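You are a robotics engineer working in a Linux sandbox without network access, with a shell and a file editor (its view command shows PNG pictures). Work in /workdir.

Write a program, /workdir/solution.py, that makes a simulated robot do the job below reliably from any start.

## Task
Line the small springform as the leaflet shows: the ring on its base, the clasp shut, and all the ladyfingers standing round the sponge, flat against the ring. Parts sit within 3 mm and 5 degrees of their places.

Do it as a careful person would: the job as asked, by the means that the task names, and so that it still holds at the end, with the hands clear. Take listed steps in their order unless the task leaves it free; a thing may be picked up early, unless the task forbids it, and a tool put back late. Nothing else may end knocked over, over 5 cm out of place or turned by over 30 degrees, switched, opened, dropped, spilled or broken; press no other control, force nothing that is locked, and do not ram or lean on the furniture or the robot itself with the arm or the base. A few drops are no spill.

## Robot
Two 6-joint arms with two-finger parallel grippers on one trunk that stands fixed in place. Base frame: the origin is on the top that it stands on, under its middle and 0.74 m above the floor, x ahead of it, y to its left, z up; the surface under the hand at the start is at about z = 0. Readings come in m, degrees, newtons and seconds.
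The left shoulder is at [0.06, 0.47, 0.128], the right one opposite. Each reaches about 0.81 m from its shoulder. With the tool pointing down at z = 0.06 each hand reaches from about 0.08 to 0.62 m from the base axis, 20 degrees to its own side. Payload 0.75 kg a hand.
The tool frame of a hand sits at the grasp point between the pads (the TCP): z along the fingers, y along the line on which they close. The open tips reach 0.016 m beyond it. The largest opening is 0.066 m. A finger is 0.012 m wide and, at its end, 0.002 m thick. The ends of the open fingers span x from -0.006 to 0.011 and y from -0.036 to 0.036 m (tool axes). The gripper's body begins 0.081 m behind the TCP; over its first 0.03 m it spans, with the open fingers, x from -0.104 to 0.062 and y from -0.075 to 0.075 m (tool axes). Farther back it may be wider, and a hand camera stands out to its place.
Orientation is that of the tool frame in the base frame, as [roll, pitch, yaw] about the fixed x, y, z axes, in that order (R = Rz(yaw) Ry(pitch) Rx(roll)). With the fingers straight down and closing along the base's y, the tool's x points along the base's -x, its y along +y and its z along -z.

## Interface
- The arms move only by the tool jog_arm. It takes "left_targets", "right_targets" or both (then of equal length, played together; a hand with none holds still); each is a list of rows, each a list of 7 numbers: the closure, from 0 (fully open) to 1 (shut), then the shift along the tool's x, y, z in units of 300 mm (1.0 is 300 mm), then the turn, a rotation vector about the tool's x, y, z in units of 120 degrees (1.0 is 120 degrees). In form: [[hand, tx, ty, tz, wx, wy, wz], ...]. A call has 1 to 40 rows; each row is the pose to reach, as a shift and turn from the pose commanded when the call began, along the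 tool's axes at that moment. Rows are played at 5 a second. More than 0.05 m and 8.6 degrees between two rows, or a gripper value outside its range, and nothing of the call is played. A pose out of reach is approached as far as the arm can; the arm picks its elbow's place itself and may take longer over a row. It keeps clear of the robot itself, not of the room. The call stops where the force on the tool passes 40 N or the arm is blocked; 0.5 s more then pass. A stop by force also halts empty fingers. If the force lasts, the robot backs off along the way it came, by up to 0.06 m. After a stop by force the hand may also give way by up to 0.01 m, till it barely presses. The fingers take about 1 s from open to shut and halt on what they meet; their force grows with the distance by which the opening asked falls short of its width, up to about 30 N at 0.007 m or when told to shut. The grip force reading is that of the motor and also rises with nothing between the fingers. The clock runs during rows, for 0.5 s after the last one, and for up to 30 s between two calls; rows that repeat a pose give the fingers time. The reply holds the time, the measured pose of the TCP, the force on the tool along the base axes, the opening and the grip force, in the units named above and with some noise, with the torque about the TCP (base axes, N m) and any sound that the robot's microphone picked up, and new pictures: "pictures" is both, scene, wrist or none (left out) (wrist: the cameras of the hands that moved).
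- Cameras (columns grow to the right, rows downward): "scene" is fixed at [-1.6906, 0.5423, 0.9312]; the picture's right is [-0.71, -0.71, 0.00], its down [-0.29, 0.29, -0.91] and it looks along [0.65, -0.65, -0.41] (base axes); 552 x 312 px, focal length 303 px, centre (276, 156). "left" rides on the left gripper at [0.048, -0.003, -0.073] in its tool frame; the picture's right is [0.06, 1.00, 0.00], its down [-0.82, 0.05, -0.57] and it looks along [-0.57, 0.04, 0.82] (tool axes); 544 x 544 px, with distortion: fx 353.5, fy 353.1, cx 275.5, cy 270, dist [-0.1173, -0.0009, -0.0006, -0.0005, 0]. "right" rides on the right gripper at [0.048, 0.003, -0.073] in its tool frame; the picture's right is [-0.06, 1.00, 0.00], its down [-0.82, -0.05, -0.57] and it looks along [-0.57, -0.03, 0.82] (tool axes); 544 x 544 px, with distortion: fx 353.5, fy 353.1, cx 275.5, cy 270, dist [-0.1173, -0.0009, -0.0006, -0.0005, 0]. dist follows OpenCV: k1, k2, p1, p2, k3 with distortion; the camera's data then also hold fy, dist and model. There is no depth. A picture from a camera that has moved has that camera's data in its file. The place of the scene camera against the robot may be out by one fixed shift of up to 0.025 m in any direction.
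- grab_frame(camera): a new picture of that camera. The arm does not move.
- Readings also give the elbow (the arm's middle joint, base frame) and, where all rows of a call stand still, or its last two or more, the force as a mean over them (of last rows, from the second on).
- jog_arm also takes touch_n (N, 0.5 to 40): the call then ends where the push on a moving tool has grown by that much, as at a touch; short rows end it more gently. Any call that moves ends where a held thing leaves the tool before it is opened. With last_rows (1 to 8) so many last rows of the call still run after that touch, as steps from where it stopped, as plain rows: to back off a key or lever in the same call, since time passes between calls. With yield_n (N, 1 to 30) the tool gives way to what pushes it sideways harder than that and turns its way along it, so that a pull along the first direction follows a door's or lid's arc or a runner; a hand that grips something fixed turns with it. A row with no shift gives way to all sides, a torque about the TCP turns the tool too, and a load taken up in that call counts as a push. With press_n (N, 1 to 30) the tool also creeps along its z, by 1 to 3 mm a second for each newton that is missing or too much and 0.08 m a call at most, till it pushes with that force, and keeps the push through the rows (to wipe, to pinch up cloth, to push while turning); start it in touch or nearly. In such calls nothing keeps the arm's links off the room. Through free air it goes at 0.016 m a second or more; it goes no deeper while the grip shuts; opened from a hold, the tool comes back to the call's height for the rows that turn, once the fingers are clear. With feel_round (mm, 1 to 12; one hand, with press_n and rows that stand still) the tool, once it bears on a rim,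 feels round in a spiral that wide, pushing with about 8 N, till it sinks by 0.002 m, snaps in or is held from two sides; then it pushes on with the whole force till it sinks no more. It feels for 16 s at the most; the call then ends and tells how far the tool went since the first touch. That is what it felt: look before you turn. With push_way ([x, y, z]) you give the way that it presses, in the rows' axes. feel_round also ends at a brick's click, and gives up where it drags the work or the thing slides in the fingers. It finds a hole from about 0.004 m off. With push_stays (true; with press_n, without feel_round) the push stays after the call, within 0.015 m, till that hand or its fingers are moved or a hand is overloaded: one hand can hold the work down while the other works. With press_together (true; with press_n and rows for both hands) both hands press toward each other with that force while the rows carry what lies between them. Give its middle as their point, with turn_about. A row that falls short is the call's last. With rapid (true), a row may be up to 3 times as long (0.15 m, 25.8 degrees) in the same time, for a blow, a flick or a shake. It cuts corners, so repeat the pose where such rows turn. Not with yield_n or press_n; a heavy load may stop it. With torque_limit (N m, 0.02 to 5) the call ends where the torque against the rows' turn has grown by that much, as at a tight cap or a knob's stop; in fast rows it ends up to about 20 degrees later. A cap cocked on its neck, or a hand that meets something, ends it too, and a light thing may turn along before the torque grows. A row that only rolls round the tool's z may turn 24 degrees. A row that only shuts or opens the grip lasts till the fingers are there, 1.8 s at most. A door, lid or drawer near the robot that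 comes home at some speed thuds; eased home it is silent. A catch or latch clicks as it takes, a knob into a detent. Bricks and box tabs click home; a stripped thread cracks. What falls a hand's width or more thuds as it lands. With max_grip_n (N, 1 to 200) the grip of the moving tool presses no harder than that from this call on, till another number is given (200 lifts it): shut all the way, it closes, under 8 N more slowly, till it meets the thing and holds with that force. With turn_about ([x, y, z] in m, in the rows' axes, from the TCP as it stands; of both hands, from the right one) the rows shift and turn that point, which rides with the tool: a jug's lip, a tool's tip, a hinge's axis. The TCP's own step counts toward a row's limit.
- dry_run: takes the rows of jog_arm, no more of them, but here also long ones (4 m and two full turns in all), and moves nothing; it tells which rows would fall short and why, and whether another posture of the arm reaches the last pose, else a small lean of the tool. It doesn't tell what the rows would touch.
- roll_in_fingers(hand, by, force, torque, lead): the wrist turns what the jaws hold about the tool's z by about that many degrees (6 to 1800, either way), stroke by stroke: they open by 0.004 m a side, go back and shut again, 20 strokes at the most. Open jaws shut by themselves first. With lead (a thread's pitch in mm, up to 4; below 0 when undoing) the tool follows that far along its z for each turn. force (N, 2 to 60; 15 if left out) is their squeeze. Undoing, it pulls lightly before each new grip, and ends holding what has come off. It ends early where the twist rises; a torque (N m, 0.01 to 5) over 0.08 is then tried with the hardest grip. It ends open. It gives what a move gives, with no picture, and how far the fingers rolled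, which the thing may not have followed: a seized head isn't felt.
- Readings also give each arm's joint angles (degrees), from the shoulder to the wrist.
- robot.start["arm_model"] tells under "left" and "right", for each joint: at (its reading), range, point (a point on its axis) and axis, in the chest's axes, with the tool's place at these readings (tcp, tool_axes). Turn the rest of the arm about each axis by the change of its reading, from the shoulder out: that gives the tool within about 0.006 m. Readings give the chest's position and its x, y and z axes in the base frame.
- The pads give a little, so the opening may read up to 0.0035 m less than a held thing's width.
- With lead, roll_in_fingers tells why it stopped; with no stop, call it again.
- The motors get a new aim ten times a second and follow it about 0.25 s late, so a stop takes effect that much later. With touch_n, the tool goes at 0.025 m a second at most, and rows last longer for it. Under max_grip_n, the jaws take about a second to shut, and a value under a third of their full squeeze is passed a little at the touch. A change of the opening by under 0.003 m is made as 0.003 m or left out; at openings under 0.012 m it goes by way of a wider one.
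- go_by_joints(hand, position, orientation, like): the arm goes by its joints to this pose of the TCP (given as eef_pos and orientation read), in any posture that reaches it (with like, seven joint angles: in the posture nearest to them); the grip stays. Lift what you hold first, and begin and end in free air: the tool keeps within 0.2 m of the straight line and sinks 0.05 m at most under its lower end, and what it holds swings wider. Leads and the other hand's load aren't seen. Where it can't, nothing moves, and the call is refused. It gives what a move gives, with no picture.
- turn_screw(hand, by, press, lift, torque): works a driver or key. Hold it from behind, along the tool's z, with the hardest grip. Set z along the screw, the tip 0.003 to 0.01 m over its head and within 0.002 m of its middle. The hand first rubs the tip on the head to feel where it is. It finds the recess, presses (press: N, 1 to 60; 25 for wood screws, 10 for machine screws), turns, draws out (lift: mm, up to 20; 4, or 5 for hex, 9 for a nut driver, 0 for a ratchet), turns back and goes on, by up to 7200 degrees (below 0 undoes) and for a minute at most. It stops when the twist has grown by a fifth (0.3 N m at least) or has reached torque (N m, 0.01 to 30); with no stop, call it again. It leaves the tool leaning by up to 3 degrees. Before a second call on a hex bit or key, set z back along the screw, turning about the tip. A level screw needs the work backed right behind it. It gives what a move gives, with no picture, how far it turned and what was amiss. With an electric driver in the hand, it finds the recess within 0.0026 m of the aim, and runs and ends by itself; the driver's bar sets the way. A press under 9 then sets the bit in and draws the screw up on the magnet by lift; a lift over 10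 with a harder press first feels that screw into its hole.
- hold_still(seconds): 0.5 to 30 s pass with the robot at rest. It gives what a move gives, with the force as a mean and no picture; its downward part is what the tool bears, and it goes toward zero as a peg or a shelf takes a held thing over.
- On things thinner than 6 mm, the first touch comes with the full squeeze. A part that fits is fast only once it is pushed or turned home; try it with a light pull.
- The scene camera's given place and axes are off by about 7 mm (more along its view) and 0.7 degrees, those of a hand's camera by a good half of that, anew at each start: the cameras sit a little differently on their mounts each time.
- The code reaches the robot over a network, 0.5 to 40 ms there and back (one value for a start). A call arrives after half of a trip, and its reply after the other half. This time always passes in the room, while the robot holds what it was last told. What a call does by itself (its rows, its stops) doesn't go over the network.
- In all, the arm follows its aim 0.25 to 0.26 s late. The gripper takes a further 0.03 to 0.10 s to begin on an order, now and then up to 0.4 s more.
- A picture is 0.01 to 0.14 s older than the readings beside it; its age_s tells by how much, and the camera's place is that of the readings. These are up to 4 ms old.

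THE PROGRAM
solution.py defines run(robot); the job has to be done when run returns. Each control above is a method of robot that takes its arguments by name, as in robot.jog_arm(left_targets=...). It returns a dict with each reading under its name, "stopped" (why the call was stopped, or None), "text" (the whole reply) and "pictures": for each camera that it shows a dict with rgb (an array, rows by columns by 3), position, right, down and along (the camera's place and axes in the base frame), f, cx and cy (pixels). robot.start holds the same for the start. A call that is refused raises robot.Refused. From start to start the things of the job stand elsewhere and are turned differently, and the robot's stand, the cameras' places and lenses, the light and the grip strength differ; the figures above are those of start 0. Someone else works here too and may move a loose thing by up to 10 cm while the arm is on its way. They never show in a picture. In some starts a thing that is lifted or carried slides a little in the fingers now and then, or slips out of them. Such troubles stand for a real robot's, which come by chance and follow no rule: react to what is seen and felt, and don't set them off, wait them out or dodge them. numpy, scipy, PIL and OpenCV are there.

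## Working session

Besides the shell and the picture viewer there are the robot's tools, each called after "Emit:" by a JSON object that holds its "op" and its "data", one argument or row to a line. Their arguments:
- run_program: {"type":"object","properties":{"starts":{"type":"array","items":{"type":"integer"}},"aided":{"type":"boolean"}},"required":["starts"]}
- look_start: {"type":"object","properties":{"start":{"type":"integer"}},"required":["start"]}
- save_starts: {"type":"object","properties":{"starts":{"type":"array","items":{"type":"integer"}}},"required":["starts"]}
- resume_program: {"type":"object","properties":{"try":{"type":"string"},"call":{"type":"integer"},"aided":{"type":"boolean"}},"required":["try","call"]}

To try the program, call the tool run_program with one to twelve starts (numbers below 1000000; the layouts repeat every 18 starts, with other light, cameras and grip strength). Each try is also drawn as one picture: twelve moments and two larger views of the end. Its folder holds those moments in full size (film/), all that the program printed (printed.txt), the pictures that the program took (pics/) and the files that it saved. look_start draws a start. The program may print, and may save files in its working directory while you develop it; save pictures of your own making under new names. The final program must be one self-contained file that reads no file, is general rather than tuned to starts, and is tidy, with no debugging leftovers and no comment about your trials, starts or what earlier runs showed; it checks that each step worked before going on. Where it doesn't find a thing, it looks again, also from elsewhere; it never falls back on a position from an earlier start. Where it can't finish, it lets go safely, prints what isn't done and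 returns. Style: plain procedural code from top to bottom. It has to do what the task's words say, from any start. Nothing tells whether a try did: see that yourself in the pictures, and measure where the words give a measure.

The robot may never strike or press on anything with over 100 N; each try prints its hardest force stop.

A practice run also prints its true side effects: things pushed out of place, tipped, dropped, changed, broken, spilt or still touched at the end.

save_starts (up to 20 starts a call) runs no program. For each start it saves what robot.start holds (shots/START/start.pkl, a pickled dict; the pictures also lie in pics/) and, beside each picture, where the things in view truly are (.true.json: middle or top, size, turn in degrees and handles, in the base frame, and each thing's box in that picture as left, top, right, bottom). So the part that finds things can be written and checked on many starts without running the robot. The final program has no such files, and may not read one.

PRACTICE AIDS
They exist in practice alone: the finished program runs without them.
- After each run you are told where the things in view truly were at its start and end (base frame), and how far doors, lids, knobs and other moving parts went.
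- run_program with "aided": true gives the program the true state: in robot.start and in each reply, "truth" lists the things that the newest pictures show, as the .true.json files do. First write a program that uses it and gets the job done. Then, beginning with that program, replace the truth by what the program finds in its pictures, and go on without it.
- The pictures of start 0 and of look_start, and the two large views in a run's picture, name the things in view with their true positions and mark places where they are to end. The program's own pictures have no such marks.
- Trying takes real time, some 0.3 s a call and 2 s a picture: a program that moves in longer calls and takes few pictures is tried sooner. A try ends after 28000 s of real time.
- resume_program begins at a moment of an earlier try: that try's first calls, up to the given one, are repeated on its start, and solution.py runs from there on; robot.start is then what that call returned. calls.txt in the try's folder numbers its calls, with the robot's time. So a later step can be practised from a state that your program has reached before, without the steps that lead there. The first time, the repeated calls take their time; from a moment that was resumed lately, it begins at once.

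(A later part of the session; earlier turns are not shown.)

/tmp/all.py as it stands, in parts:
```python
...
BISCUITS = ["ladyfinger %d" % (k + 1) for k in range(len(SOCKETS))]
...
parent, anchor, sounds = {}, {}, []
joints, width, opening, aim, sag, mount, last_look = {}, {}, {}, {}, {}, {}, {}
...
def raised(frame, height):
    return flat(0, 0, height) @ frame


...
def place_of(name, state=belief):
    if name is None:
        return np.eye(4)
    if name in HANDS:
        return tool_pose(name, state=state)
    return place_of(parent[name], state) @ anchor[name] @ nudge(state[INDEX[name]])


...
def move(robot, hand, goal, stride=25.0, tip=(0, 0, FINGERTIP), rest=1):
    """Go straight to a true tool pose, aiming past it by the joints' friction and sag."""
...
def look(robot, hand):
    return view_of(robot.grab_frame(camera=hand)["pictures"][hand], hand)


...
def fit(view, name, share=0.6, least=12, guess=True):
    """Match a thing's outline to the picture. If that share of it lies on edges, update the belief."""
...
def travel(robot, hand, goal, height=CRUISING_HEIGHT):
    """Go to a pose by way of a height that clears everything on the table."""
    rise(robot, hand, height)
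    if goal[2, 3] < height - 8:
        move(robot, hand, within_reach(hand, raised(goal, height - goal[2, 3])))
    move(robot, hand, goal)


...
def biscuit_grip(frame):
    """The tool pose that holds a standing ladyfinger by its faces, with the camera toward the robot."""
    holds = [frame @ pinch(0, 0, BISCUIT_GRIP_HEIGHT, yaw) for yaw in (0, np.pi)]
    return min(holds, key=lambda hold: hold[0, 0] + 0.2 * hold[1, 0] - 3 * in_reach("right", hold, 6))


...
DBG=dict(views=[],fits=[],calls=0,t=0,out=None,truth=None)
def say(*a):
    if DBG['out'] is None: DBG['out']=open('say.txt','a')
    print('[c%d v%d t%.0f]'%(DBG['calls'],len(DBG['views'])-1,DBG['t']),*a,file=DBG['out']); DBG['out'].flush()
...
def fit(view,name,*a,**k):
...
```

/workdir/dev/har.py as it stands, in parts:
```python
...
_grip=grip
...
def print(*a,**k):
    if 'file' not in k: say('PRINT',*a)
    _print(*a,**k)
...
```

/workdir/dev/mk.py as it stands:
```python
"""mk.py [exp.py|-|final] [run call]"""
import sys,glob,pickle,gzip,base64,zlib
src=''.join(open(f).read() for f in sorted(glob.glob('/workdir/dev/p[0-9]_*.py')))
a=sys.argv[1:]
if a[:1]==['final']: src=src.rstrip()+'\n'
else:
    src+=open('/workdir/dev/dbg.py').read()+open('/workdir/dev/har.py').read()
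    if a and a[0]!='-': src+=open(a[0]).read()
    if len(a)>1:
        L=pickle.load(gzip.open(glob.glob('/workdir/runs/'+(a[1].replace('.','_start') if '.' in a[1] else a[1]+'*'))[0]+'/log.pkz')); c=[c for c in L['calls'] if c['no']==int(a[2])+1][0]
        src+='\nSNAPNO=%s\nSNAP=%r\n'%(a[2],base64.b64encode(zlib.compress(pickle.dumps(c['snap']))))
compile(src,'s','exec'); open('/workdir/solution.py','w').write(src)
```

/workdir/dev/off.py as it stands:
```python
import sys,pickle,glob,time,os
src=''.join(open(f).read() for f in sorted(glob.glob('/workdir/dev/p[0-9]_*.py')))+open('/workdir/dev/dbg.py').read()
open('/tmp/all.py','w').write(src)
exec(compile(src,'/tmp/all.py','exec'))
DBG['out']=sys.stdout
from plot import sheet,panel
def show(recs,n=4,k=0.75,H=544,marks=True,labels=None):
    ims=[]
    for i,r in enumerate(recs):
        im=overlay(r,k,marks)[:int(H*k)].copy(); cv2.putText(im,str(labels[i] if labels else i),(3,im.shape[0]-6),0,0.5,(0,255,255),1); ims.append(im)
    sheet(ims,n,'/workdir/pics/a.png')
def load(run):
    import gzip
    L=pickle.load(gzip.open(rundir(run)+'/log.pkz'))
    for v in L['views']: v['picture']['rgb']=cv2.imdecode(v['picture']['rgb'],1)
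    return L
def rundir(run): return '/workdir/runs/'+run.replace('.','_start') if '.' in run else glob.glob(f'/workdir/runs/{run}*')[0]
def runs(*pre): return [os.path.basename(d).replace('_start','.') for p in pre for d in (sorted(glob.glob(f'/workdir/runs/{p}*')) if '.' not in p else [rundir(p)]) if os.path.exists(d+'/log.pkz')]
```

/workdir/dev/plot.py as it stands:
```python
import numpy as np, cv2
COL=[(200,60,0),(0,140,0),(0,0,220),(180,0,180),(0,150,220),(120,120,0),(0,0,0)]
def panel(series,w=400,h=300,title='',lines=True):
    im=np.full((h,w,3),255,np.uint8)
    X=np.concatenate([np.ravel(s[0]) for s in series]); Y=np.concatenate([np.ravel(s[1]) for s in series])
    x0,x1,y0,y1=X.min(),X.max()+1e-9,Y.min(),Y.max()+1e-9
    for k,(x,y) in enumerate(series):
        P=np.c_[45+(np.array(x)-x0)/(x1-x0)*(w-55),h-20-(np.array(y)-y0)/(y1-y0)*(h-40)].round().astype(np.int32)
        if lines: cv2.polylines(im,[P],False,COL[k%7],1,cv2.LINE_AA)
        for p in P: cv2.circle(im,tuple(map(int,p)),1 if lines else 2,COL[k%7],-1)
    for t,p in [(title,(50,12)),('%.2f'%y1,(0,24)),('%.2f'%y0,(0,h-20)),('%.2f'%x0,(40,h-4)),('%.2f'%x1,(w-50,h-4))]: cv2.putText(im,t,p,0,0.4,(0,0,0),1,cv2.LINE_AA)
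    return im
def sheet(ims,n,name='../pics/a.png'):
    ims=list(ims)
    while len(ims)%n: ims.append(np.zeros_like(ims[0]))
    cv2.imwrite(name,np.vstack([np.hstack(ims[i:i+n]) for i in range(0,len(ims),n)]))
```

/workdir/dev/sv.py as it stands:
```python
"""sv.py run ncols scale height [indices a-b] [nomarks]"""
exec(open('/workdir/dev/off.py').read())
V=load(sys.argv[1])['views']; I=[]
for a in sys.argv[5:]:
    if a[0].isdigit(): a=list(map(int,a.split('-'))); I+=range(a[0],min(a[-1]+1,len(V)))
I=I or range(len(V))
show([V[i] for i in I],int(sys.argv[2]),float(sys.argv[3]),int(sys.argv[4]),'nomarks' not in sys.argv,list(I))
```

```bash
cd /workdir; cat runs/013_start2/say.txt | cut -c1-170; cd dev; python3 sv.py 013.2 6 0.6 544
```

```text
[c102 v-1 t139] move right [ 160.1 -141.6  160.2] yaw 73 err [-1.6 -4.1 -9.2] [-1.5  0.2 -0.1] F [-1.5, -6.2, -1.8] w 66.0
[c103 v0 t139]   fit base OK n133 q0.94 chi10 d14.6 (182.0 -70.5 0.2 yaw 7.2 lean 0.0) 
[c103 v0 t139]   fit ring OK n105 q1.00 chi6 d0.5 (-0.7 -1.0 3.6 yaw -130.3 lean 0.1) base
[c103 v0 t139]   fit ring OK n104 q1.00 chi0 d0.1 (-0.7 -1.0 3.6 yaw -140.3 lean 0.1) base
[c103 v0 t139]   fit lever unseen 0
[c104 v0 t141] move right [ 329.7 -135.1  132. ] yaw 11 err [ 1.3  2.8 -2.5] [ 0.3  0.2 -0.1] F [-5.8, -7.6, -2.2] w 26.0
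[c105 v1 t141]   fit rack OK n72 q1.00 chi6 d4.5 (369.4 -217.7 0.0 yaw -78.4 lean 0.0) 
[c105 v1 t141]   fit ladyfinger 1 OK n54 q1.00 chi6 d1.3 (-89.9 -28.8 51.9 yaw 89.9 lean 0.4) rack
[c106 v1 t143] move right [ 325.6 -135.4  108.9] yaw 12 err [1.4 1.5 0.7] [ 0.4  0.4 -0.1] F [1.0, 0.6, 2.1] w 26.0
[c107 v2 t143]   fit rack OK n69 q1.00 chi1 d0.3 (368.4 -218.4 -0.0 yaw -78.2 lean 0.0) 
[c107 v2 t143]   fit ladyfinger 1 OK n72 q1.00 chi0 d0.2 (-89.9 -28.8 51.9 yaw 89.9 lean 0.3) rack
[c108 v2 t144] move right [ 325.6 -135.6   86.9] yaw 12 err [ 0.5  0.3 -0.4] [ 0.5  0.2 -0.1] F [1.3, 0.2, 3.3] w 26.0
[c109 v2 t147] grip right (0, 4) {} w 8.8 f 15.6 F [1.4, -0.5, 3.4]
[c110 v2 t149] move right [ 325.8 -135.6  178. ] yaw 12 err [ 0.  -2.  -1.3] [-0.2  0.1 -0.1] F [0.3, -0.9, -4.6] w 8.8
[c111 v2 t151] move right [ 168.9 -122.9  175.4] yaw -18 err [-0.1  1.   2.5] [ 0.2 -0.1  0.1] F [3.1, 8.3, 1.9] w 8.8
[c112 v3 t151]   fit ladyfinger 1 OK n67 q0.90 chi4 d0.4 (4.4 0.0 34.3 | -0.2 179.2 -0.6) right
[c112 v3 t151]   fit base OK n112 q0.95 chi5 d3.5 (181.5 -70.5 0.2 yaw 4.7 lean 0.0) 
[c112 v3 t151]   fit ring OK n47 q0.96 chi6 d0.5 (-0.7 -0.9 3.7 yaw -130.3 lean 0.1) base
[c112 v3 t151]    CHECK ladyfinger 1 r 52.4 az 18.1 z 142.8 out 0.6 tang -0.9 yaw 0.4 TRUE r 52.2 az 19.3 z 144 tilt 1
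[c113 v3 t154] move right [ 169.4 -123.2  137.6] yaw -18 err [-1.5  1.7 -0.7] [ 0.  -0.1 -0.3] F [0.3, 1.1, 3.3] w 8.8
[c114 v4 t154]   fit ladyfinger 1 OK n68 q0.93 chi1 d0.1 (4.3 0.0 34.3 | 0.1 178.9 -0.7) right
[c114 v4 t154]   fit base OK n86 q0.99 chi1 d0.5 (182.0 -71.7 0.2 yaw 3.7 lean 0.0) 
[c114 v4 t154]   fit ring OK n30 q0.93 chi1 d0.1 (-0.8 -0.9 3.7 yaw -130.3 lean 0.1) base
[c114 v4 t154]    CHECK ladyfinger 1 r 50.3 az 16.5 z 101.7 out 0.1 tang -0.4 yaw 1.9 TRUE r 49.6 az 17.2 z 103 tilt 0
[c115 v4 t155] move right [ 167.9 -124.7  121.6] yaw -20 err [0.3 0.7 1.2] [ 0.1 -0.3  1. ] F [0.1, 1.4, 3.4] w 8.8
[c116 v4 t156] move right [ 166.5 -125.9  108.6] yaw -21 err [-0.9  0.1 -0.1] [-0.1 -0.3  0.1] F [1.0, 1.7, 2.0] w 8.8
[c117 v5 t156]   fit ladyfinger 1 OK n68 q1.00 chi0 d0.1 (4.3 -0.0 34.3 | 0.2 178.9 -0.6) right
[c117 v5 t156]   fit base OK n88 q0.94 chi1 d0.3 (182.2 -72.2 0.2 yaw 3.4 lean 0.0) 
[c117 v5 t156]   fit ring unseen 4
[c117 v5 t156]    CHECK ladyfinger 1 r 55.3 az 15.9 z 73.3 out -0.0 tang -0.2 yaw 0.6 TRUE r 55.4 az 15.9 z 75 tilt 0
[c118 v5 t158] move right [ 166.1 -125.8   96.7] yaw -21 err [-0.6 -0.6  0.3] [-0.  -0.2  0.8] F [-0.1, 0.7, 3.5] w 8.8
[c119 v5 t159] move right [ 165.5 -125.7   85.7] yaw -22 err [ 0.6  0.4 -0.2] [-0.1 -0.4 -0.2] F [0.4, 0.9, 2.4] w 8.8
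[c120 v6 t159]   fit ladyfinger 1 OK n67 q0.96 chi1 d0.2 (4.4 0.1 34.2 | 0.1 178.8 -0.7) right
[c120 v6 t159]   fit base OK n54 q0.89 chi0 d0.2 (182.3 -72.2 0.2 yaw 3.3 lean 0.0) 
[c120 v6 t159]   fit ring unseen 6
[c120 v6 t159]    CHECK ladyfinger 1 r 54.1 az 15.8 z 50.4 out 0.0 tang -0.5 yaw -1.1 TRUE r 54.1 az 16.6 z 53 tilt 0
[c121 v6 t160] grip right (22, 4) {} w 21.8 f 0.0 F [1.3, 2.0, 2.5]
[c122 v6 t162] move right [ 165.1 -125.8  135. ] yaw -22 err [-0.5  0.1  0.3] [-0.1  0.1  0.3] F [-0.6, 1.2, -4.2] w 21.8
[c123 v7 t162]   fit base OK n95 q0.94 chi0 d0.1 (182.3 -72.3 0.2 yaw 3.3 lean 0.0) 
[c123 v7 t162]   fit ring OK n25 q0.96 chi0 d0.1 (-0.8 -0.8 3.7 yaw -130.3 lean 0.1) base
[c123 v7 t162]   fit ladyfinger 1 OK n67 q0.93 chi1 d1.1 (53.0 14.3 46.5 yaw 103.8 lean 1.0) ring
[c123 v7 t162]    CHECK ladyfinger 1 r 54.9 az 15.1 z 49.5 out 0.4 tang -0.9 yaw -1.3 TRUE r 54.4 az 15.6 z 49 tilt 0
[c124 v7 t165] move right [ 333.3 -172.5  132. ] yaw 12 err [ 2.2 -3.5 -2.1] [-0.3  0.2  0.3] F [-5.8, -6.8, -1.5] w 25.8
[c125 v8 t165]   fit rack OK n75 q1.00 chi22 d2.2 (367.7 -219.5 0.0 yaw -78.3 lean 0.0) 
[c125 v8 t165]   fit ladyfinger 2 OK n56 q0.98 chi3 d0.9 (-53.9 -28.7 52.0 yaw 89.9 lean 0.3) rack
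[c126 v8 t166] move right [ 332.1 -172.   109. ] yaw 12 err [0.3 0.4 0.7] [ 0.1 -0.3  0.5] F [0.9, 0.2, 2.1] w 25.8
[c127 v9 t166]   fit rack OK n56 q1.00 chi1 d0.2 (367.4 -219.7 0.0 yaw -78.2 lean 0.0) 
[c127 v9 t166]   fit ladyfinger 2 OK n73 q0.97 chi1 d0.2 (-53.9 -28.8 51.9 yaw 90.0 lean 0.1) rack
[c128 v9 t168] move right [ 331.9 -171.9   87. ] yaw 12 err [-0.8  1.2  0.3] [ 0.2 -0.3  0.5] F [1.8, 1.0, 3.7] w 25.8
[c129 v9 t170] grip right (0, 4) {} w 9.6 f 2.8 F [-1.6, -3.2, 0.7]
[c130 v9 t172] move right [ 329.3 -171.6  178. ] yaw 12 err [-1.4 -1.  -0.9] [-0.3  0.4 -0.2] F [-0.7, -0.2, -5.0] w 9.6
[c131 v9 t174] move right [ 193.2 -122.2  174.5] yaw 12 err [-3.4  0.7  2.5] [ 0.3 -0.1  0.3] F [1.9, 3.2, -1.0] w 9.6
[c132 v10 t174]   fit ladyfinger 2 OK n69 q0.78 chi7 d0.9 (1.8 -0.0 33.4 | -0.9 178.8 -0.9) right
[c132 v10 t174]   fit base OK n81 q0.94 chi3 d1.5 (182.1 -71.4 0.2 yaw 3.8 lean 0.0) 
[c132 v10 t174]   fit ring OK n49 q0.78 chi1 d0.2 (-0.8 -0.8 3.8 yaw -130.1 lean 0.1) base
[c132 v10 t174]    CHECK ladyfinger 2 r 50.4 az 43.3 z 142.5 out 0.6 tang -1.1 yaw 5.4 TRUE r 50.6 az 45.1 z 144 tilt 3
[c133 v10 t177] move right [ 194.4 -122.6  136.9] yaw 12 err [ 0.1  1.7 -1.1] [-0.  -0.3 -0.6] F [-0.1, 0.5, 2.9] w 9.6
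[c134 v11 t177]   fit ladyfinger 2 OK n68 q0.93 chi1 d0.2 (1.7 -0.0 33.5 | -1.4 178.6 -0.7) right
[c134 v11 t177]   fit base OK n66 q1.00 chi1 d0.3 (182.3 -71.9 0.2 yaw 3.7 lean 0.0) 
[c134 v11 t177]   fit ring OK n29 q0.86 chi0 d0.1 (-0.9 -0.8 3.8 yaw -130.1 lean 0.1) base
[c134 v11 t177]    CHECK ladyfinger 2 r 49.9 az 49.3 z 101.3 out -0.2 tang -0.6 yaw -2.1 TRUE r 49.7 az 51.2 z 103 tilt 2
[c135 v11 t178] move right [ 193.8 -124.6  121. ] yaw 12 err [0.  0.3 0.1] [-0.2 -0.1 -0.7] F [0.6, 1.1, 3.1] w 9.6
[c136 v11 t180] move right [ 193.2 -126.3  108. ] yaw 11 err [-0.9 -0.   1. ] [-0.2 -0.2  0.3] F [0.9, 0.3, 3.1] w 9.6
[c137 v12 t180]   fit ladyfinger 2 OK n54 q0.85 chi2 d0.2 (1.6 0.1 33.6 | -1.4 178.5 -1.0) right
[c137 v12 t180]   fit base OK n65 q1.00 chi1 d0.3 (182.3 -71.9 0.2 yaw 3.7 lean 0.0) 
[c137 v12 t180]   fit ring unseen 3
[c137 v12 t180]    CHECK ladyfinger 2 r 55.0 az 45.9 z 74.3 out -0.0 tang -0.3 yaw 0.6 TRUE r 55.1 az 47.5 z 77 tilt 2
[c138 v12 t181] move right [ 192.5 -126.3   96.1] yaw 10 err [-0.6  0.5 -0.7] [-0.1 -0.2  0.9] F [0.7, 0.7, 2.2] w 9.6
[c139 v12 t182] move right [ 192.  -126.5   85.1] yaw 9 err [0.  1.2 0. ] [-0.1 -0.4 -0.1] F [0.7, 1.0, 3.0] w 9.6
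[c140 v13 t182]   fit ladyfinger 2 OK n27 q1.00 chi0 d0.0 (1.6 0.1 33.6 | -1.4 178.5 -0.9) right
[c140 v13 t182]   fit base OK n37 q1.00 chi0 d0.2 (182.3 -72.1 0.2 yaw 3.7 lean 0.0) 
[c140 v13 t182]   fit ring unseen 5
[c140 v13 t182]    CHECK ladyfinger 2 r 53.6 az 45.7 z 50.6 out -0.2 tang -0.4 yaw -0.9 TRUE r 53.9 az 46.7 z 53 tilt 2
[c141 v13 t184] grip right (22, 4) {} w 21.6 f 0.0 F [0.1, 0.7, 3.4]
[c142 v13 t186] move right [ 191.  -124.7  135. ] yaw 9 err [ 0.1 -1.   0.4] [-0.2  0.1  0.1] F [0.5, -0.7, -4.8] w 21.6
[c143 v14 t186]   fit base OK n74 q0.97 chi0 d0.3 (182.1 -72.2 0.2 yaw 3.7 lean 0.0) 
[c143 v14 t186]   fit ring OK n35 q0.91 chi2 d0.2 (-0.9 -0.8 3.8 yaw -130.0 lean 0.1) base
[c143 v14 t186]   fit ladyfinger 2 OK n51 q0.65 chi6 d2.1 (39.6 37.5 47.4 yaw 137.1 lean 1.8) ring
[c143 v14 t186]    CHECK ladyfinger 2 r 54.5 az 43.5 z 50.4 out 0.6 tang -1.7 yaw 3.6 TRUE r 45.4 az 50.0 z 48 tilt 20
[c144 v14 t188] move right [ 339.3 -207.5  132. ] yaw 12 err [ 1.5 -2.5 -0.5] [-0.1 -0.4 -0.1] F [-6.3, -6.0, -1.9] w 25.6
[c145 v15 t188]   fit rack OK n67 q1.00 chi11 d1.6 (366.5 -219.5 0.0 yaw -78.1 lean 0.0) 
[c145 v15 t188]   fit ladyfinger 3 OK n57 q1.00 chi2 d0.7 (-17.8 -28.6 52.0 yaw 90.0 lean 0.2) rack
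[c146 v15 t189] move right [ 338.5 -207.1  109. ] yaw 12 err [0.4 0.7 1.2] [-0.1 -0.2  0.3] F [1.7, 1.6, 3.1] w 25.6
[c147 v16 t189]   fit rack OK n67 q1.00 chi0 d0.0 (366.4 -219.5 0.0 yaw -78.1 lean 0.0) 
[c147 v16 t189]   fit ladyfinger 3 OK n73 q0.99 chi1 d0.2 (-17.8 -28.7 51.9 yaw 90.0 lean 0.2) rack
[c148 v16 t191] move right [ 338.4 -207.1   87. ] yaw 12 err [-0.1  0.1  0.1] [-0.1 -0.3  0.5] F [1.6, 1.2, 4.1] w 25.6
[c149 v16 t193] grip right (0, 4) {} w 9.0 f 11.7 F [-0.8, -0.7, 1.1]
[c150 v16 t195] move right [ 338.  -207.1  178. ] yaw 12 err [ 0.2 -1.1  0.4] [-0.4  0.2  0.1] F [1.4, 1.4, -2.3] w 9.0
[c151 v16 t198] move right [ 218.1 -108.9  175.1] yaw 42 err [-1.6  1.4 -1.3] [ 0.3  0.1 -0. ] F [-3.2, -7.5, -1.7] w 9.0
[c152 v17 t198]   fit ladyfinger 3 OK n67 q0.88 chi6 d0.4 (3.5 0.1 33.8 | -0.7 178.9 -0.6) right
[c152 v17 t198]   fit base OK n92 q0.97 chi3 d1.1 (182.0 -71.2 0.2 yaw 3.5 lean 0.0) 
[c152 v17 t198]   fit ring OK n49 q0.88 chi1 d0.2 (-1.0 -0.8 3.8 yaw -130.1 lean 0.1) base
[c152 v17 t198]    CHECK ladyfinger 3 r 49.8 az 77.8 z 139.7 out 0.5 tang -1.3 yaw 0.5 TRUE r 50.2 az 78.6 z 141 tilt 3
[c153 v17 t200] move right [ 218.6 -108.4  137.3] yaw 42 err [ 0.  -0.1 -0.7] [0.  0.  0.2] F [0.5, 2.0, 2.2] w 9.0
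[c154 v18 t200]   fit ladyfinger 3 OK n68 q0.78 chi2 d0.1 (3.4 -0.0 33.8 | -1.3 178.6 -0.2) right
[c154 v18 t200]   fit base OK n71 q1.00 chi0 d0.2 (182.2 -71.5 0.2 yaw 3.4 lean 0.0) 
[c154 v18 t200]   fit ring OK n26 q0.88 chi0 d0.1 (-0.9 -0.8 3.8 yaw -130.1 lean 0.1) base
[c154 v18 t200]    CHECK ladyfinger 3 r 51.8 az 78.6 z 101.8 out -0.2 tang -0.4 yaw -0.8 TRUE r 52.3 az 79.5 z 104 tilt 1
[c155 v18 t201] move right [ 218.9 -110.2  121.3] yaw 41 err [ 1.2  0.3 -0.7] [ 0.1 -0.4  0.4] F [-0.1, 1.0, 3.7] w 9.0
[c156 v18 t203] move right [ 219.3 -111.9  108.3] yaw 40 err [-0.1  1.   1.1] [-0.3 -0.4  0.2] F [1.3, 0.8, 2.5] w 9.0
[c157 v19 t203]   fit ladyfinger 3 OK n61 q0.95 chi1 d0.1 (3.3 0.0 33.8 | -0.9 178.4 -0.5) right
[c157 v19 t203]   fit base OK n65 q1.00 chi1 d0.2 (182.1 -71.5 0.2 yaw 3.5 lean 0.0) 
[c157 v19 t203]   fit ring unseen 5
[c157 v19 t203]    CHECK ladyfinger 3 r 53.8 az 77.6 z 74.5 out -0.3 tang -0.4 yaw -0.8 TRUE r 53.8 az 78.0 z 77 tilt 1
[c158 v19 t204] move right [ 218.8 -112.3   96.3] yaw 40 err [-0.8  0.5 -0.4] [-0.1 -0.4  1.2] F [2.2, 0.3, 3.8] w 9.0
[c159 v19 t205] move right [ 218.4 -112.7   85.3] yaw 39 err [-1.2  0.1 -0.2] [-0.4 -0.4 -0.2] F [1.8, 1.4, 2.7] w 9.0
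[c160 v20 t205]   fit ladyfinger 3 OK n45 q0.91 chi0 d0.1 (3.2 0.0 33.8 | -0.6 178.4 -0.6) right
[c160 v20 t205]   fit base OK n38 q1.00 chi0 d0.1 (182.1 -71.5 0.2 yaw 3.5 lean 0.0) 
[c160 v20 t205]   fit ring unseen 5
[c160 v20 t205]    CHECK ladyfinger 3 r 54.0 az 74.7 z 50.4 out -0.4 tang -0.2 yaw 0.2 TRUE r 54.0 az 75.0 z 53 tilt 1
[c161 v20 t207] grip right (22, 4) {} w 22.0 f 0.0 F [-0.2, 1.7, 3.0]
[c162 v20 t209] move right [ 216.5 -112.3  135. ] yaw 39 err [-0.6 -0.6 -1.3] [-0.5  0.1  0. ] F [-0.5, 0.1, -3.8] w 22.0
[c163 v21 t209]   fit base OK n73 q0.95 chi1 d0.3 (182.1 -71.5 0.2 yaw 3.5 lean 0.0) 
[c163 v21 t209]   fit ring OK n34 q0.94 chi0 d0.1 (-1.0 -0.8 3.8 yaw -130.1 lean 0.1) base
[c163 v21 t209]   fit ladyfinger 3 OK n59 q0.90 chi1 d1.1 (14.6 52.2 46.3 yaw 165.4 lean 0.3) ring
[c163 v21 t209]    CHECK ladyfinger 3 r 54.2 az 74.4 z 49.3 out -0.1 tang -0.3 yaw 1.0 TRUE r 54.7 az 75.8 z 49 tilt 0
[c164 v21 t211] move right [ 157.9 -144.5  160.2] yaw 73 err [-0.   0.3  3.8] [ 0.5 -0.6  0.3] F [2.6, 7.2, 2.1] w 65.6
[c165 v22 t211]   fit base OK n121 q0.96 chi3 d1.0 (181.7 -72.0 0.2 yaw 3.9 lean 0.0) 
[c165 v22 t211]   fit ring OK n110 q0.99 chi3 d0.1 (-1.0 -0.8 3.8 yaw -130.1 lean 0.2) base
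[c165 v22 t211]   fit ladyfinger 1 OK n31 q0.84 chi1 d0.8 (52.9 14.5 45.7 yaw 103.8 lean 0.7) ring
[c165 v22 t211]    CHECK ladyfinger 1 r 54.9 az 15.3 z 48.7 out 0.4 tang -0.5 yaw -1.5 TRUE r 54.4 az 15.6 z 49 tilt 0
[c165 v22 t211]   fit ladyfinger 2 FAIL n31 q0.39 chi6 d0.0 (39.7 37.4 47.3 yaw 136.6 lean 2.2) ring
[c165 v22 t211]    CHECK ladyfinger 2 r 54.5 az 43.3 z 50.3 out 0.6 tang -2.1 yaw 3.4 TRUE r 44.7 az 46.3 z 47 tilt 21
[c165 v22 t211]   fit ladyfinger 3 OK n34 q0.85 chi1 d0.4 (14.7 52.2 45.9 yaw 165.2 lean 0.4) ring
[c165 v22 t211]    CHECK ladyfinger 3 r 54.2 az 74.3 z 48.9 out -0.2 tang -0.3 yaw 0.9 TRUE r 54.7 az 75.8 z 49 tilt 0
```

View /workdir/pics/a.png

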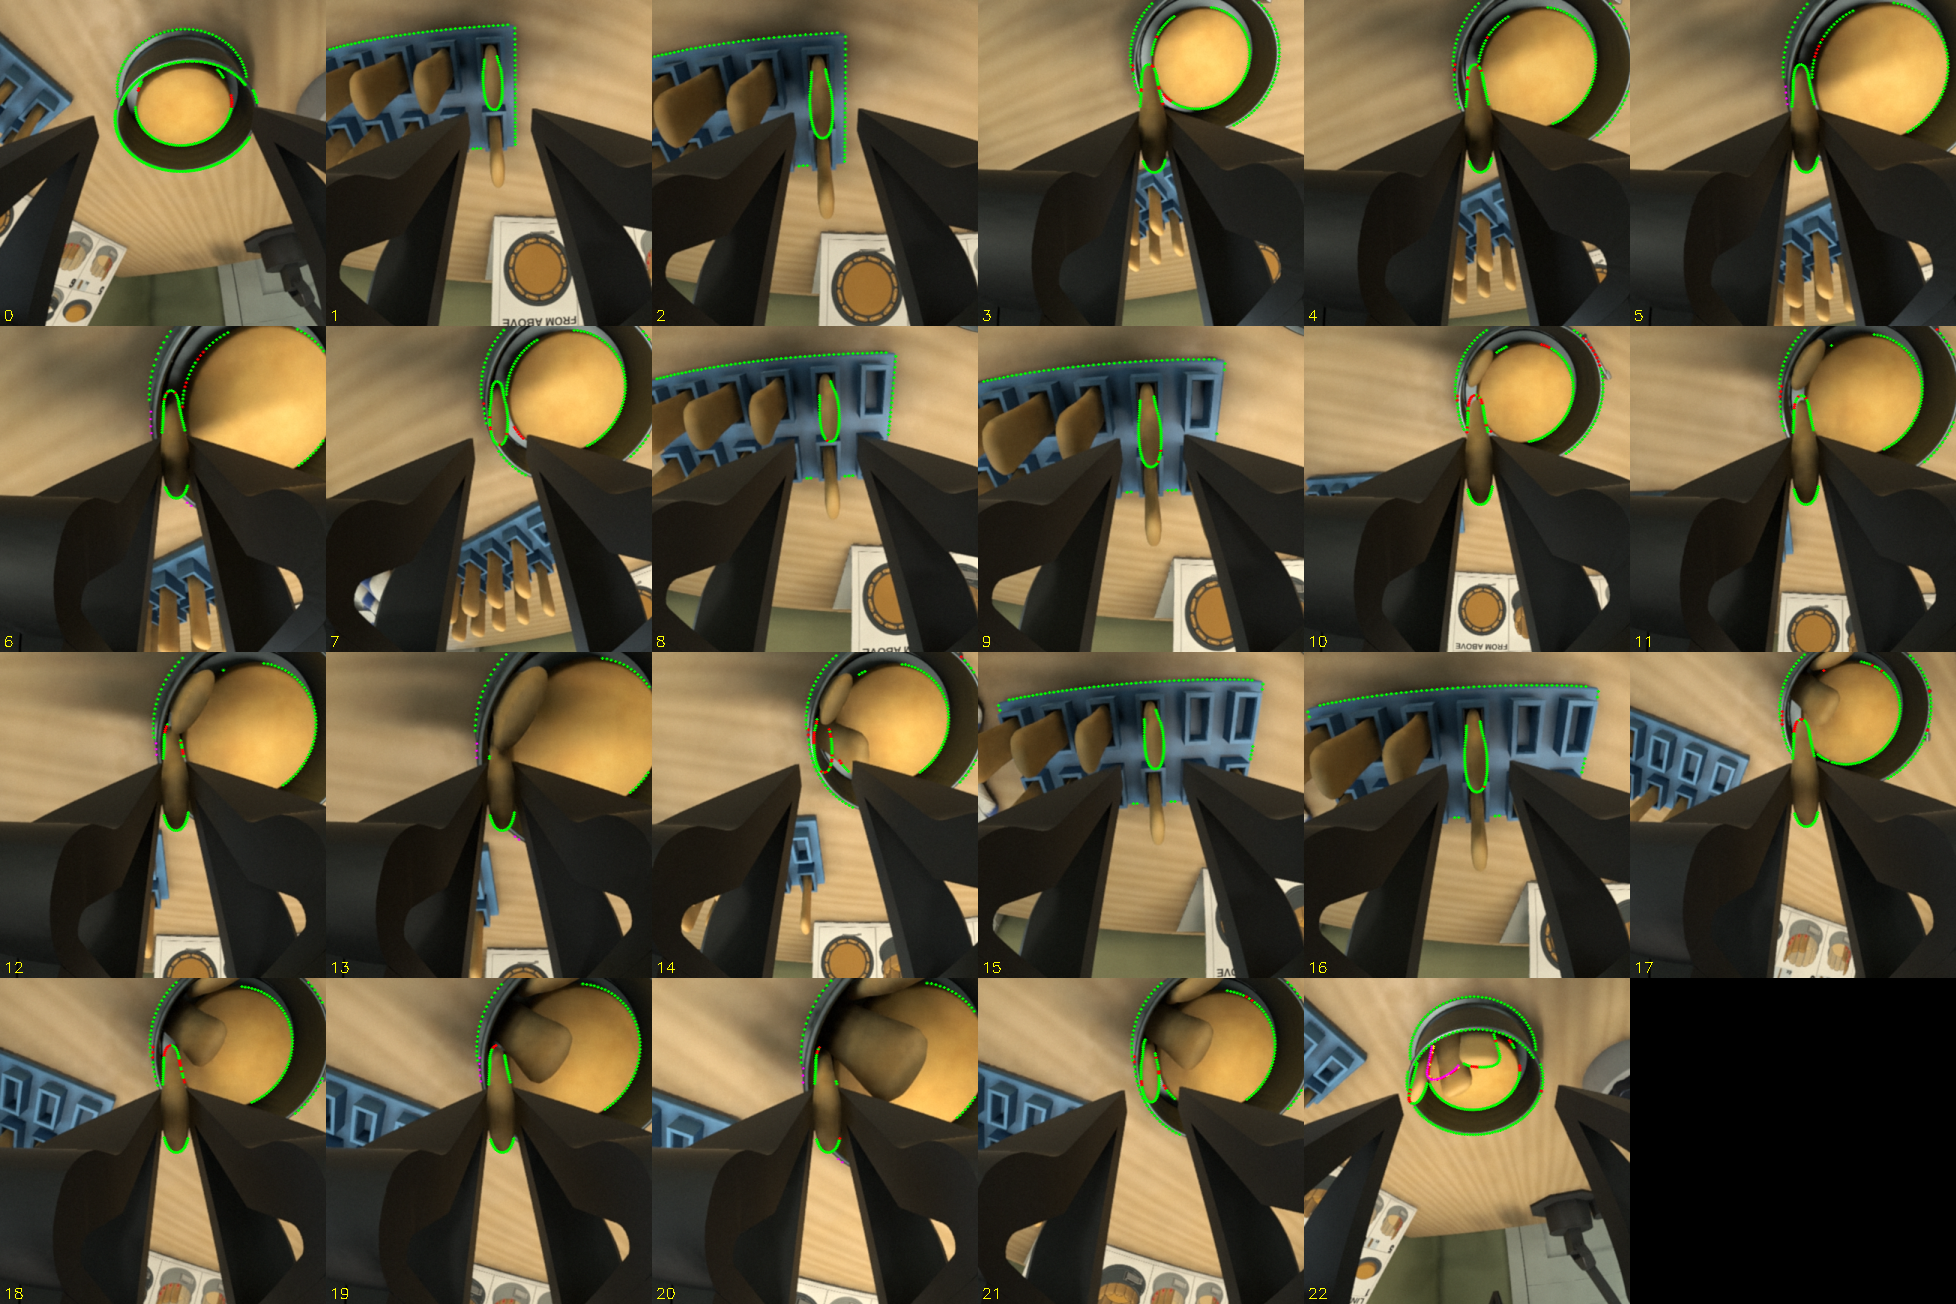

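```bash
cd /workdir/dev; cat > t6.py <<'EOF'
exec(open('off.py').read())
L=load('013.2')
print([(c['no'],c['r']['right_finger_force'],round(c['r']['right_width']*1000,1)) for c in L['calls'] if c['n']=='jog_arm'])
for t in L['views'][-1]['truth']: print(t)
print(L['calls'][7]['r']['text'])
EOF
python3 t6.py
```

```text
[(102, 0.1, 66.0), (104, 0.1, 26.0), (106, 0.1, 26.0), (108, 0.0, 26.0), (109, 15.6, 8.8), (110, 15.9, 8.8), (111, 15.5, 8.8), (113, 15.8, 8.8), (115, 15.5, 8.8), (116, 15.7, 8.8), (118, 15.7, 8.8), (119, 16.1, 8.8), (121, 0.0, 21.8), (122, 0.1, 21.8), (124, 0.1, 25.8), (126, 0.1, 25.8), (128, 0.1, 25.8), (129, 2.8, 9.6), (130, 2.5, 9.6), (131, 2.5, 9.6), (133, 2.7, 9.6), (135, 2.3, 9.6), (136, 2.4, 9.6), (138, 2.6, 9.6), (139, 2.9, 9.6), (141, 0.0, 21.6), (142, 0.1, 21.6), (144, 0.1, 25.6), (146, 0.1, 25.6), (148, 0.0, 25.6), (149, 11.7, 9.0), (150, 11.3, 9.0), (151, 11.2, 9.0), (153, 11.6, 9.0), (155, 11.4, 9.0), (156, 11.8, 9.0), (158, 11.5, 9.0), (159, 11.3, 9.0), (161, 0.0, 22.0), (162, 0.2, 22.0), (164, 0.1, 65.6)]
{'name': 'small pan base', 'centre': [0.174, -0.072, 0.015], 'size': [0.14, 0.14, 0.03], 'yaw': 143.0, 'tilt': 0, 'foot_top_z': [0.0, 0.03]}
{'name': 'small pan ring', 'centre': [0.173, -0.073, 0.029], 'size': [0.129, 0.13, 0.052], 'yaw': -126.0, 'tilt': 0, 'foot_top_z': [0.003, 0.055]}
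{'name': 'ladyfinger', 'centre': [0.398, -0.262, 0.052], 'size': [0.028, 0.01, 0.08], 'yaw': -166.0, 'tilt': 0, 'foot_top_z': [0.012, 0.092]}
{'name': 'ladyfinger', 'centre': [0.39, -0.227, 0.052], 'size': [0.028, 0.01, 0.08], 'yaw': -166.0, 'tilt': 0, 'foot_top_z': [0.012, 0.092]}
{'name': 'ladyfinger', 'centre': [0.381, -0.192, 0.052], 'size': [0.028, 0.01, 0.08], 'yaw': -166.0, 'tilt': 0, 'foot_top_z': [0.012, 0.092]}
{'name': 'ladyfinger', 'centre': [0.373, -0.157, 0.052], 'size': [0.028, 0.01, 0.08], 'yaw': -167.0, 'tilt': 0, 'foot_top_z': [0.012, 0.092]}
{'name': 'ladyfinger', 'centre': [0.365, -0.122, 0.052], 'size': [0.028, 0.01, 0.08], 'yaw': -167.0, 'tilt': 0, 'foot_top_z': [0.012, 0.092]}
{'name': 'ladyfinger', 'centre': [0.335, -0.24, 0.052], 'size': [0.028, 0.01, 0.08], 'yaw': -166.0, 'tilt': 0, 'foot_top_z': [0.012, 0.092]}
{'name': 'ladyfinger', 'centre': [0.208, -0.115, 0.049], 'size': [0.028, 0.01, 0.08], 'yaw': -139.0, 'tilt': 0, 'foot_top_z': [0.009, 0.089]}
{'name': 'ladyfinger', 'centre': [0.181, -0.117, 0.047], 'size': [0.028, 0.01, 0.08], 'yaw': -167.0, 'tilt': 21, 'foot_top_z': [0.008, 0.087]}
{'name': 'ladyfinger', 'centre': [0.154, -0.124, 0.049], 'size': [0.028, 0.01, 0.08], 'yaw': 160.0, 'tilt': 0, 'foot_top_z': [0.009, 0.089]}
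{'name': 'small pan clasp', 'centre': [0.124, -0.021, 0.031], 'handles': [[0.133, -0.004, 0.031]], 'moves': 'turns', 'axis': [0.0, 0.0, 1.0], 'pivot': [0.11, -0.042, 0.031], 'now': 0.0, 'shut_open': [0.0, 90.0]}
{'name': 'biscuit rack', 'centre': [0.358, -0.216, 0.015], 'size': [0.22, 0.11, 0.03], 'yaw': -76.0, 'tilt': 0, 'foot_top_z': [0.0, 0.03]}
{'name': 'striped tea towel', 'centre': [0.37, -0.43, 0.023], 'corners': [[0.239, -0.458, 0.001], [0.214, -0.519, 0.001], [0.489, -0.426, 0.015], [0.48, -0.37, 0.009]], 'top_z': 0.065, 'own_corners': [[0.37, -0.462, 0.001], [0.48, -0.37, 0.009], [0.367, -0.375, 0.039], [0.214, -0.519, 0.001]], 'lies_open': 0.21}
time: 146.7
left_eef_pos: [0.2879, 0.4386, 0.2347]
left_orientation: [-179.4, 1.1, 179.9]
left_ft_force: [-2.1, -0.3, -2.5]
left_mean force: [-2.45, -0.55, -2.02]
left_wrist_torque: [0.05, -0.03, 0.1]
left_width: 0.0182
left_finger_force: 0.0
left_joint angles: [7.4, -25.2, 0.0, 113.3, 0.5, 90.7, 7.2]
left_elbow: [-0.013, 0.479, 0.4251]
right_eef_pos: [0.3142, -0.1273, 0.086]
right_orientation: [177.3, 0.8, -168.1]
right_ft_force: [1.4, -0.5, 3.4]
right_mean force: [0.67, 0.23, 3.0]
right_wrist_torque: [0.01, -0.07, 0.05]
right_width: 0.0088
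right_finger_force: 15.6
right_joint angles: [52.7, 16.2, 0.0, 96.1, 1.8, 65.4, 40.0]
right_elbow: [0.145, -0.3581, 0.399]
right joints allow a turn about the tool's z of: [130.0, -210.0]
chest position: [0.0001, 0.0001, 0.1279]
chest axes: [[1.0, 0.0, 0.0], [0.0, 1.0, 0.0], [0.0, 0.0, 1.0]]
```

View /workdir/runs/013_start2/film.png

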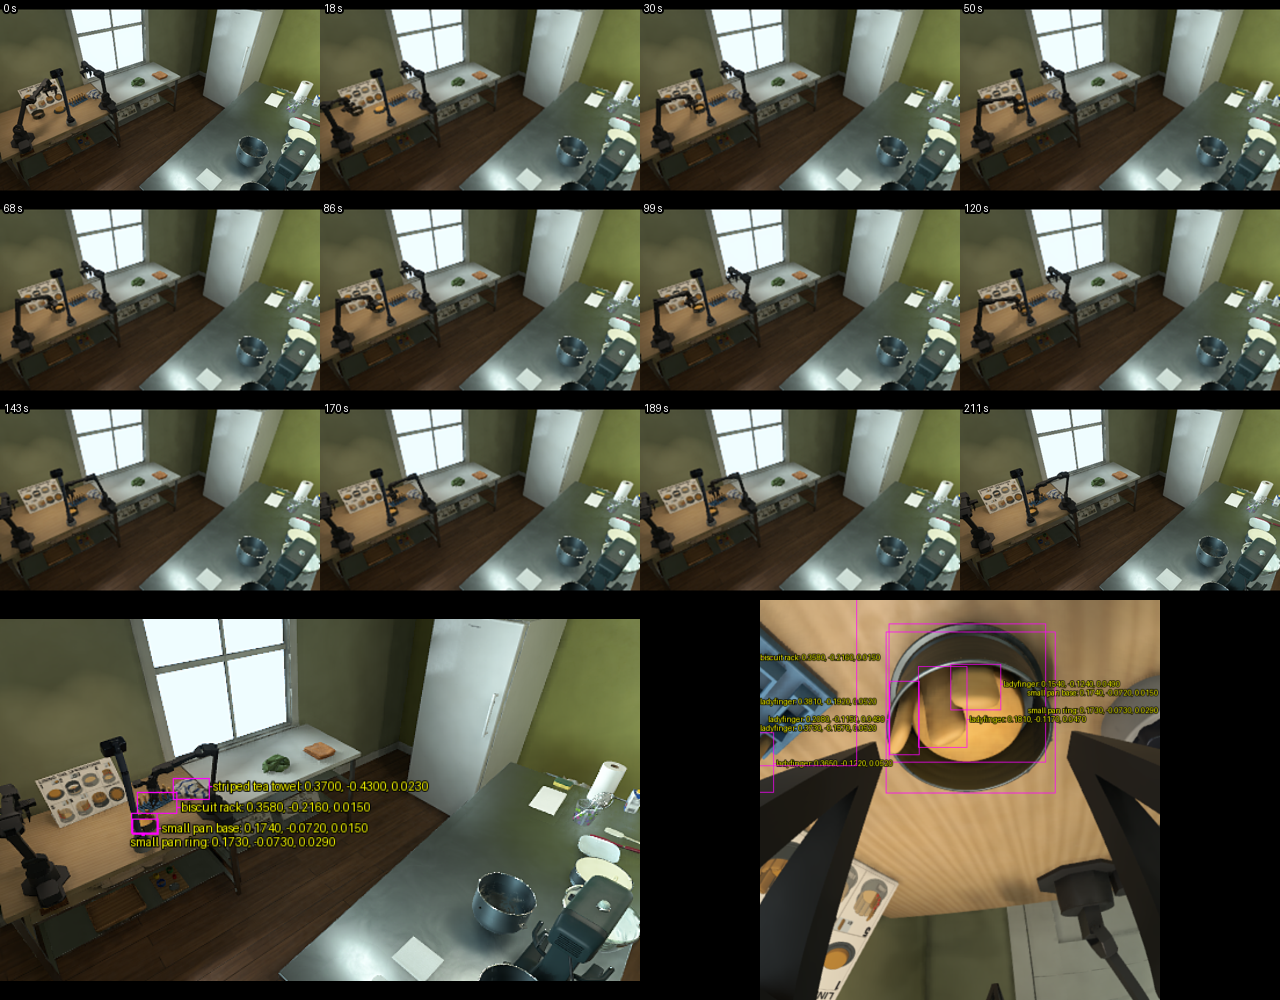

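```bash
cd /workdir/dev; head -3 ../runs/013_start2/calls.txt; tail -2 ../runs/013_start2/calls.txt; cat > x6.py <<'EOF'

def experiment(robot):
    def g(gap,f,rows=4):
        t=DBG['t']; _grip(robot,'right',gap,f,rows); r=DBG['last']; return '%.1f/%.1fN(%.1fs)'%(width['right'],r['right_finger_force'],DBG['t']-t)
    for plan in ([(0,2)],[(0,4)],[(13,4),(0,4)],[(13,2),(0,2)],[(9,4)],[(13,4),(9,4)],[(13,200),(9.3,200)],[(13,4),(9.4,4)],[(12.5,4),(8.5,4)]):
        out=[]
        for k in range(5):
            g(22+k*0.7,4)
            out.append([g(*p) for p in plan][-1])
        say(plan,*out)
    g(26,4)
EOF
python3 mk.py x6.py 013.2 108
```

```text
1 2.6 s jog_arm
2 2.6 s grab_frame
3 5.2 s jog_arm
164 210.6 s jog_arm
165 210.6 s grab_frame
```

Emit:
{"op": "resume_program", "data": {
  "try": "013_start2",
  "call": 108,
  "aided": true
}}

```text
start 2: the program ran to its end; ended at 347 s after 121 calls; force stops 0; side effects: ladyfinger broken; picture: runs/014_start2/film.png
truly, at the start (base frame, m): small pan base middle [0.329, 0.025, 0.015], turned 135.0 degrees; small pan ring middle [0.371, 0.248, 0.026], turned -91.0 degrees; ladyfinger middle [0.407, -0.296, 0.052], turned -167.0 degrees; ladyfinger middle [0.399, -0.261, 0.052], turned -167.0 degrees; ladyfinger middle [0.391, -0.226, 0.052], turned -167.0 degrees; ladyfinger middle [0.383, -0.191, 0.052], turned -167.0 degrees; ladyfinger middle [0.375, -0.156, 0.052], turned -167.0 degrees; ladyfinger middle [0.368, -0.121, 0.052], turned -167.0 degrees; ladyfinger middle [0.352, -0.309, 0.052], turned -167.0 degrees; ladyfinger middle [0.344, -0.273, 0.052], turned -167.0 degrees; ladyfinger middle [0.336, -0.238, 0.052], turned -167.0 degrees; ladyfinger middle [0.329,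 -0.203, 0.052], turned -167.0 degrees; ladyfinger middle [0.321, -0.168, 0.052], turned -167.0 degrees; ladyfinger middle [0.313, -0.133, 0.052], turned -167.0 degrees; striped tea towel middle [0.37, -0.43, 0.023], its own corners [[0.37, -0.462, 0.001], [0.48, -0.37, 0.009], [0.367, -0.375, 0.039], [0.214, -0.519, 0.001]], 21% lying open; springform leaflet middle [0.586, 0.119, 0.133], turned -86.0 degrees
truly, at the end (base frame, m): small pan base middle [0.174, -0.072, 0.015], turned 143.0 degrees; small pan ring middle [0.173, -0.073, 0.029], turned -126.0 degrees; ladyfinger middle [0.383, -0.191, 0.052], turned -167.0 degrees; ladyfinger middle [0.368, -0.121, 0.052], turned -167.0 degrees; ladyfinger middle [0.352, -0.309, 0.052], turned -167.0 degrees; ladyfinger middle [0.344, -0.273, 0.052], turned -167.0 degrees; ladyfinger middle [0.336, -0.238, 0.052], turned -167.0 degrees; ladyfinger middle [0.329, -0.203, 0.052], turned -167.0 degrees; ladyfinger middle [0.321, -0.168, 0.052], turned -167.0 degrees; ladyfinger middle [-11.0, 24.3, -60.7], turned -168.0 degrees; biscuit rack middle [0.36, -0.215, 0.015], turned -77.0 degrees; small pan clasp middle [0.124, -0.021, 0.031], turned to 0.0 degrees (shut 0.0, open 90.0); striped tea towel middle [0.37, -0.43, 0.023], its own corners [[0.37, -0.462, 0.001], [0.48, -0.37, 0.009], [0.367, -0.375, 0.039], [0.214, -0.519, 0.001]], 21% lying open; springform leaflet middle [0.586, 0.119, 0.133], turned -86.0 degrees; cream bakery box lid middle [0.288, -0.06, -0.308], turned to 0.0 degrees (shut 90.0, open 0.0); cream bakery box right lid wing middle [0.195, -0.062, -0.308], turned to 0.0 degrees (shut 90.0, open 0.0)
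truly, parts that move: small pan clasp turns from 0 (shut) to 90 (open) degrees: 0 at the start, 0 to 0 on the way, 0 at the end; cream bakery box lid turns from 90 (shut) to 0 (open) degrees: 0 at the start, 0 to 0 on the way, 0 at the end; cream bakery box right lid wing turns from 90 (shut) to 0 (open) degrees: 0 at the start, 0 to 0 on the way, 0 at the end
```

```bash
cd /workdir; cat runs/014*/say.txt | cut -c1-200
```

```text
[c110 v-1 t148] !! None ['heard: crash']
[c118 v-1 t164] [(0, 2)] 3.2/32.6N(2.1s) 0.8/0.0N(2.4s) 0.0/8.1N(2.5s) 0.0/6.5N(2.5s) 0.0/0.0N(2.6s)
[c128 v-1 t184] [(0, 4)] 0.0/0.1N(2.3s) 0.0/19.4N(2.3s) 0.0/18.9N(2.8s) 0.0/6.4N(2.5s) 0.0/17.0N(2.5s)
[c143 v-1 t210] [(13, 4), (0, 4)] 0.0/0.0N(1.8s) 0.0/19.0N(1.7s) 0.0/0.1N(1.8s) 0.0/0.0N(1.7s) 0.0/0.1N(1.5s)
[c158 v-1 t236] [(13, 2), (0, 2)] 0.8/0.1N(1.7s) 0.0/26.3N(1.8s) 0.0/0.1N(1.7s) 0.0/19.5N(2.0s) 0.0/0.1N(1.7s)
[c168 v-1 t254] [(9, 4)] 8.0/0.1N(1.9s) 10.0/0.1N(2.1s) 10.0/0.1N(2.1s) 8.0/0.0N(2.1s) 8.0/0.1N(2.1s)
[c183 v-1 t277] [(13, 4), (9, 4)] 8.0/0.1N(1.3s) 7.8/0.1N(1.4s) 9.6/0.1N(1.3s) 9.2/0.0N(1.5s) 9.6/0.1N(1.3s)
[c198 v-1 t299] [(13, 200), (9.3, 200)] 9.6/0.0N(1.4s) 9.0/0.0N(1.3s) 10.0/0.0N(1.4s) 9.8/0.0N(1.3s) 9.6/0.1N(1.4s)
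[c213 v-1 t322] [(13, 4), (9.4, 4)] 10.2/0.0N(1.3s) 8.4/0.0N(1.3s) 9.6/0.0N(1.3s) 10.6/0.0N(1.5s) 8.4/0.3N(1.3s)
[c228 v-1 t346] [(12.5, 4), (8.5, 4)] 8.8/0.1N(1.3s) 9.6/0.0N(1.3s) 9.2/0.0N(1.5s) 9.2/0.1N(1.3s) 8.4/0.1N(1.5s)
```

```bash
cd /workdir/dev; cat > x6.py <<'EOF'

def experiment(robot):
    left=list(BISCUITS[1:])
    def g(gap,f,rows=4):
        t=DBG['t']; _grip(robot,'right',gap,f,rows); r=DBG['last']; return '%.1f/%.0f'%(width['right'],r['right_finger_force'])
    def nxt():
        name=left.pop(0); g(26,200); sounds.clear()
        travel(robot, "right", raised(biscuit_grip(place_of(name)), 45))
        for height in (22, 0):
            view = look(robot, "right"); fit(view, "rack"); fit(view, name)
            move(robot, "right", raised(biscuit_grip(place_of(name)), height), 8)
    for plan in ([(14,200),(9.5,200)],[(9.5,200)],[(14,200),(9,200)],[(9,200)],[(9,4)],[(14,4),(9,4)],[(9,8)],[(8.3,200)],[(8,6)],[(8,9)],[(0,9)],[(0,12)],[(0,6)],[(14,4),(0,4)]):
        out=[]
        for k in range(7):
            g(22+k*0.7,plan[0][1])
            out.append([g(*p) for p in plan][-1])
            if sounds:
                out.append('BROKE')
                if not left: say('RES',plan,*out); return
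                nxt(); break
        say('RES',plan,*out)
    g(26,4)
EOF
python3 mk.py x6.py 013.2 108
```

```text
(no output)
```

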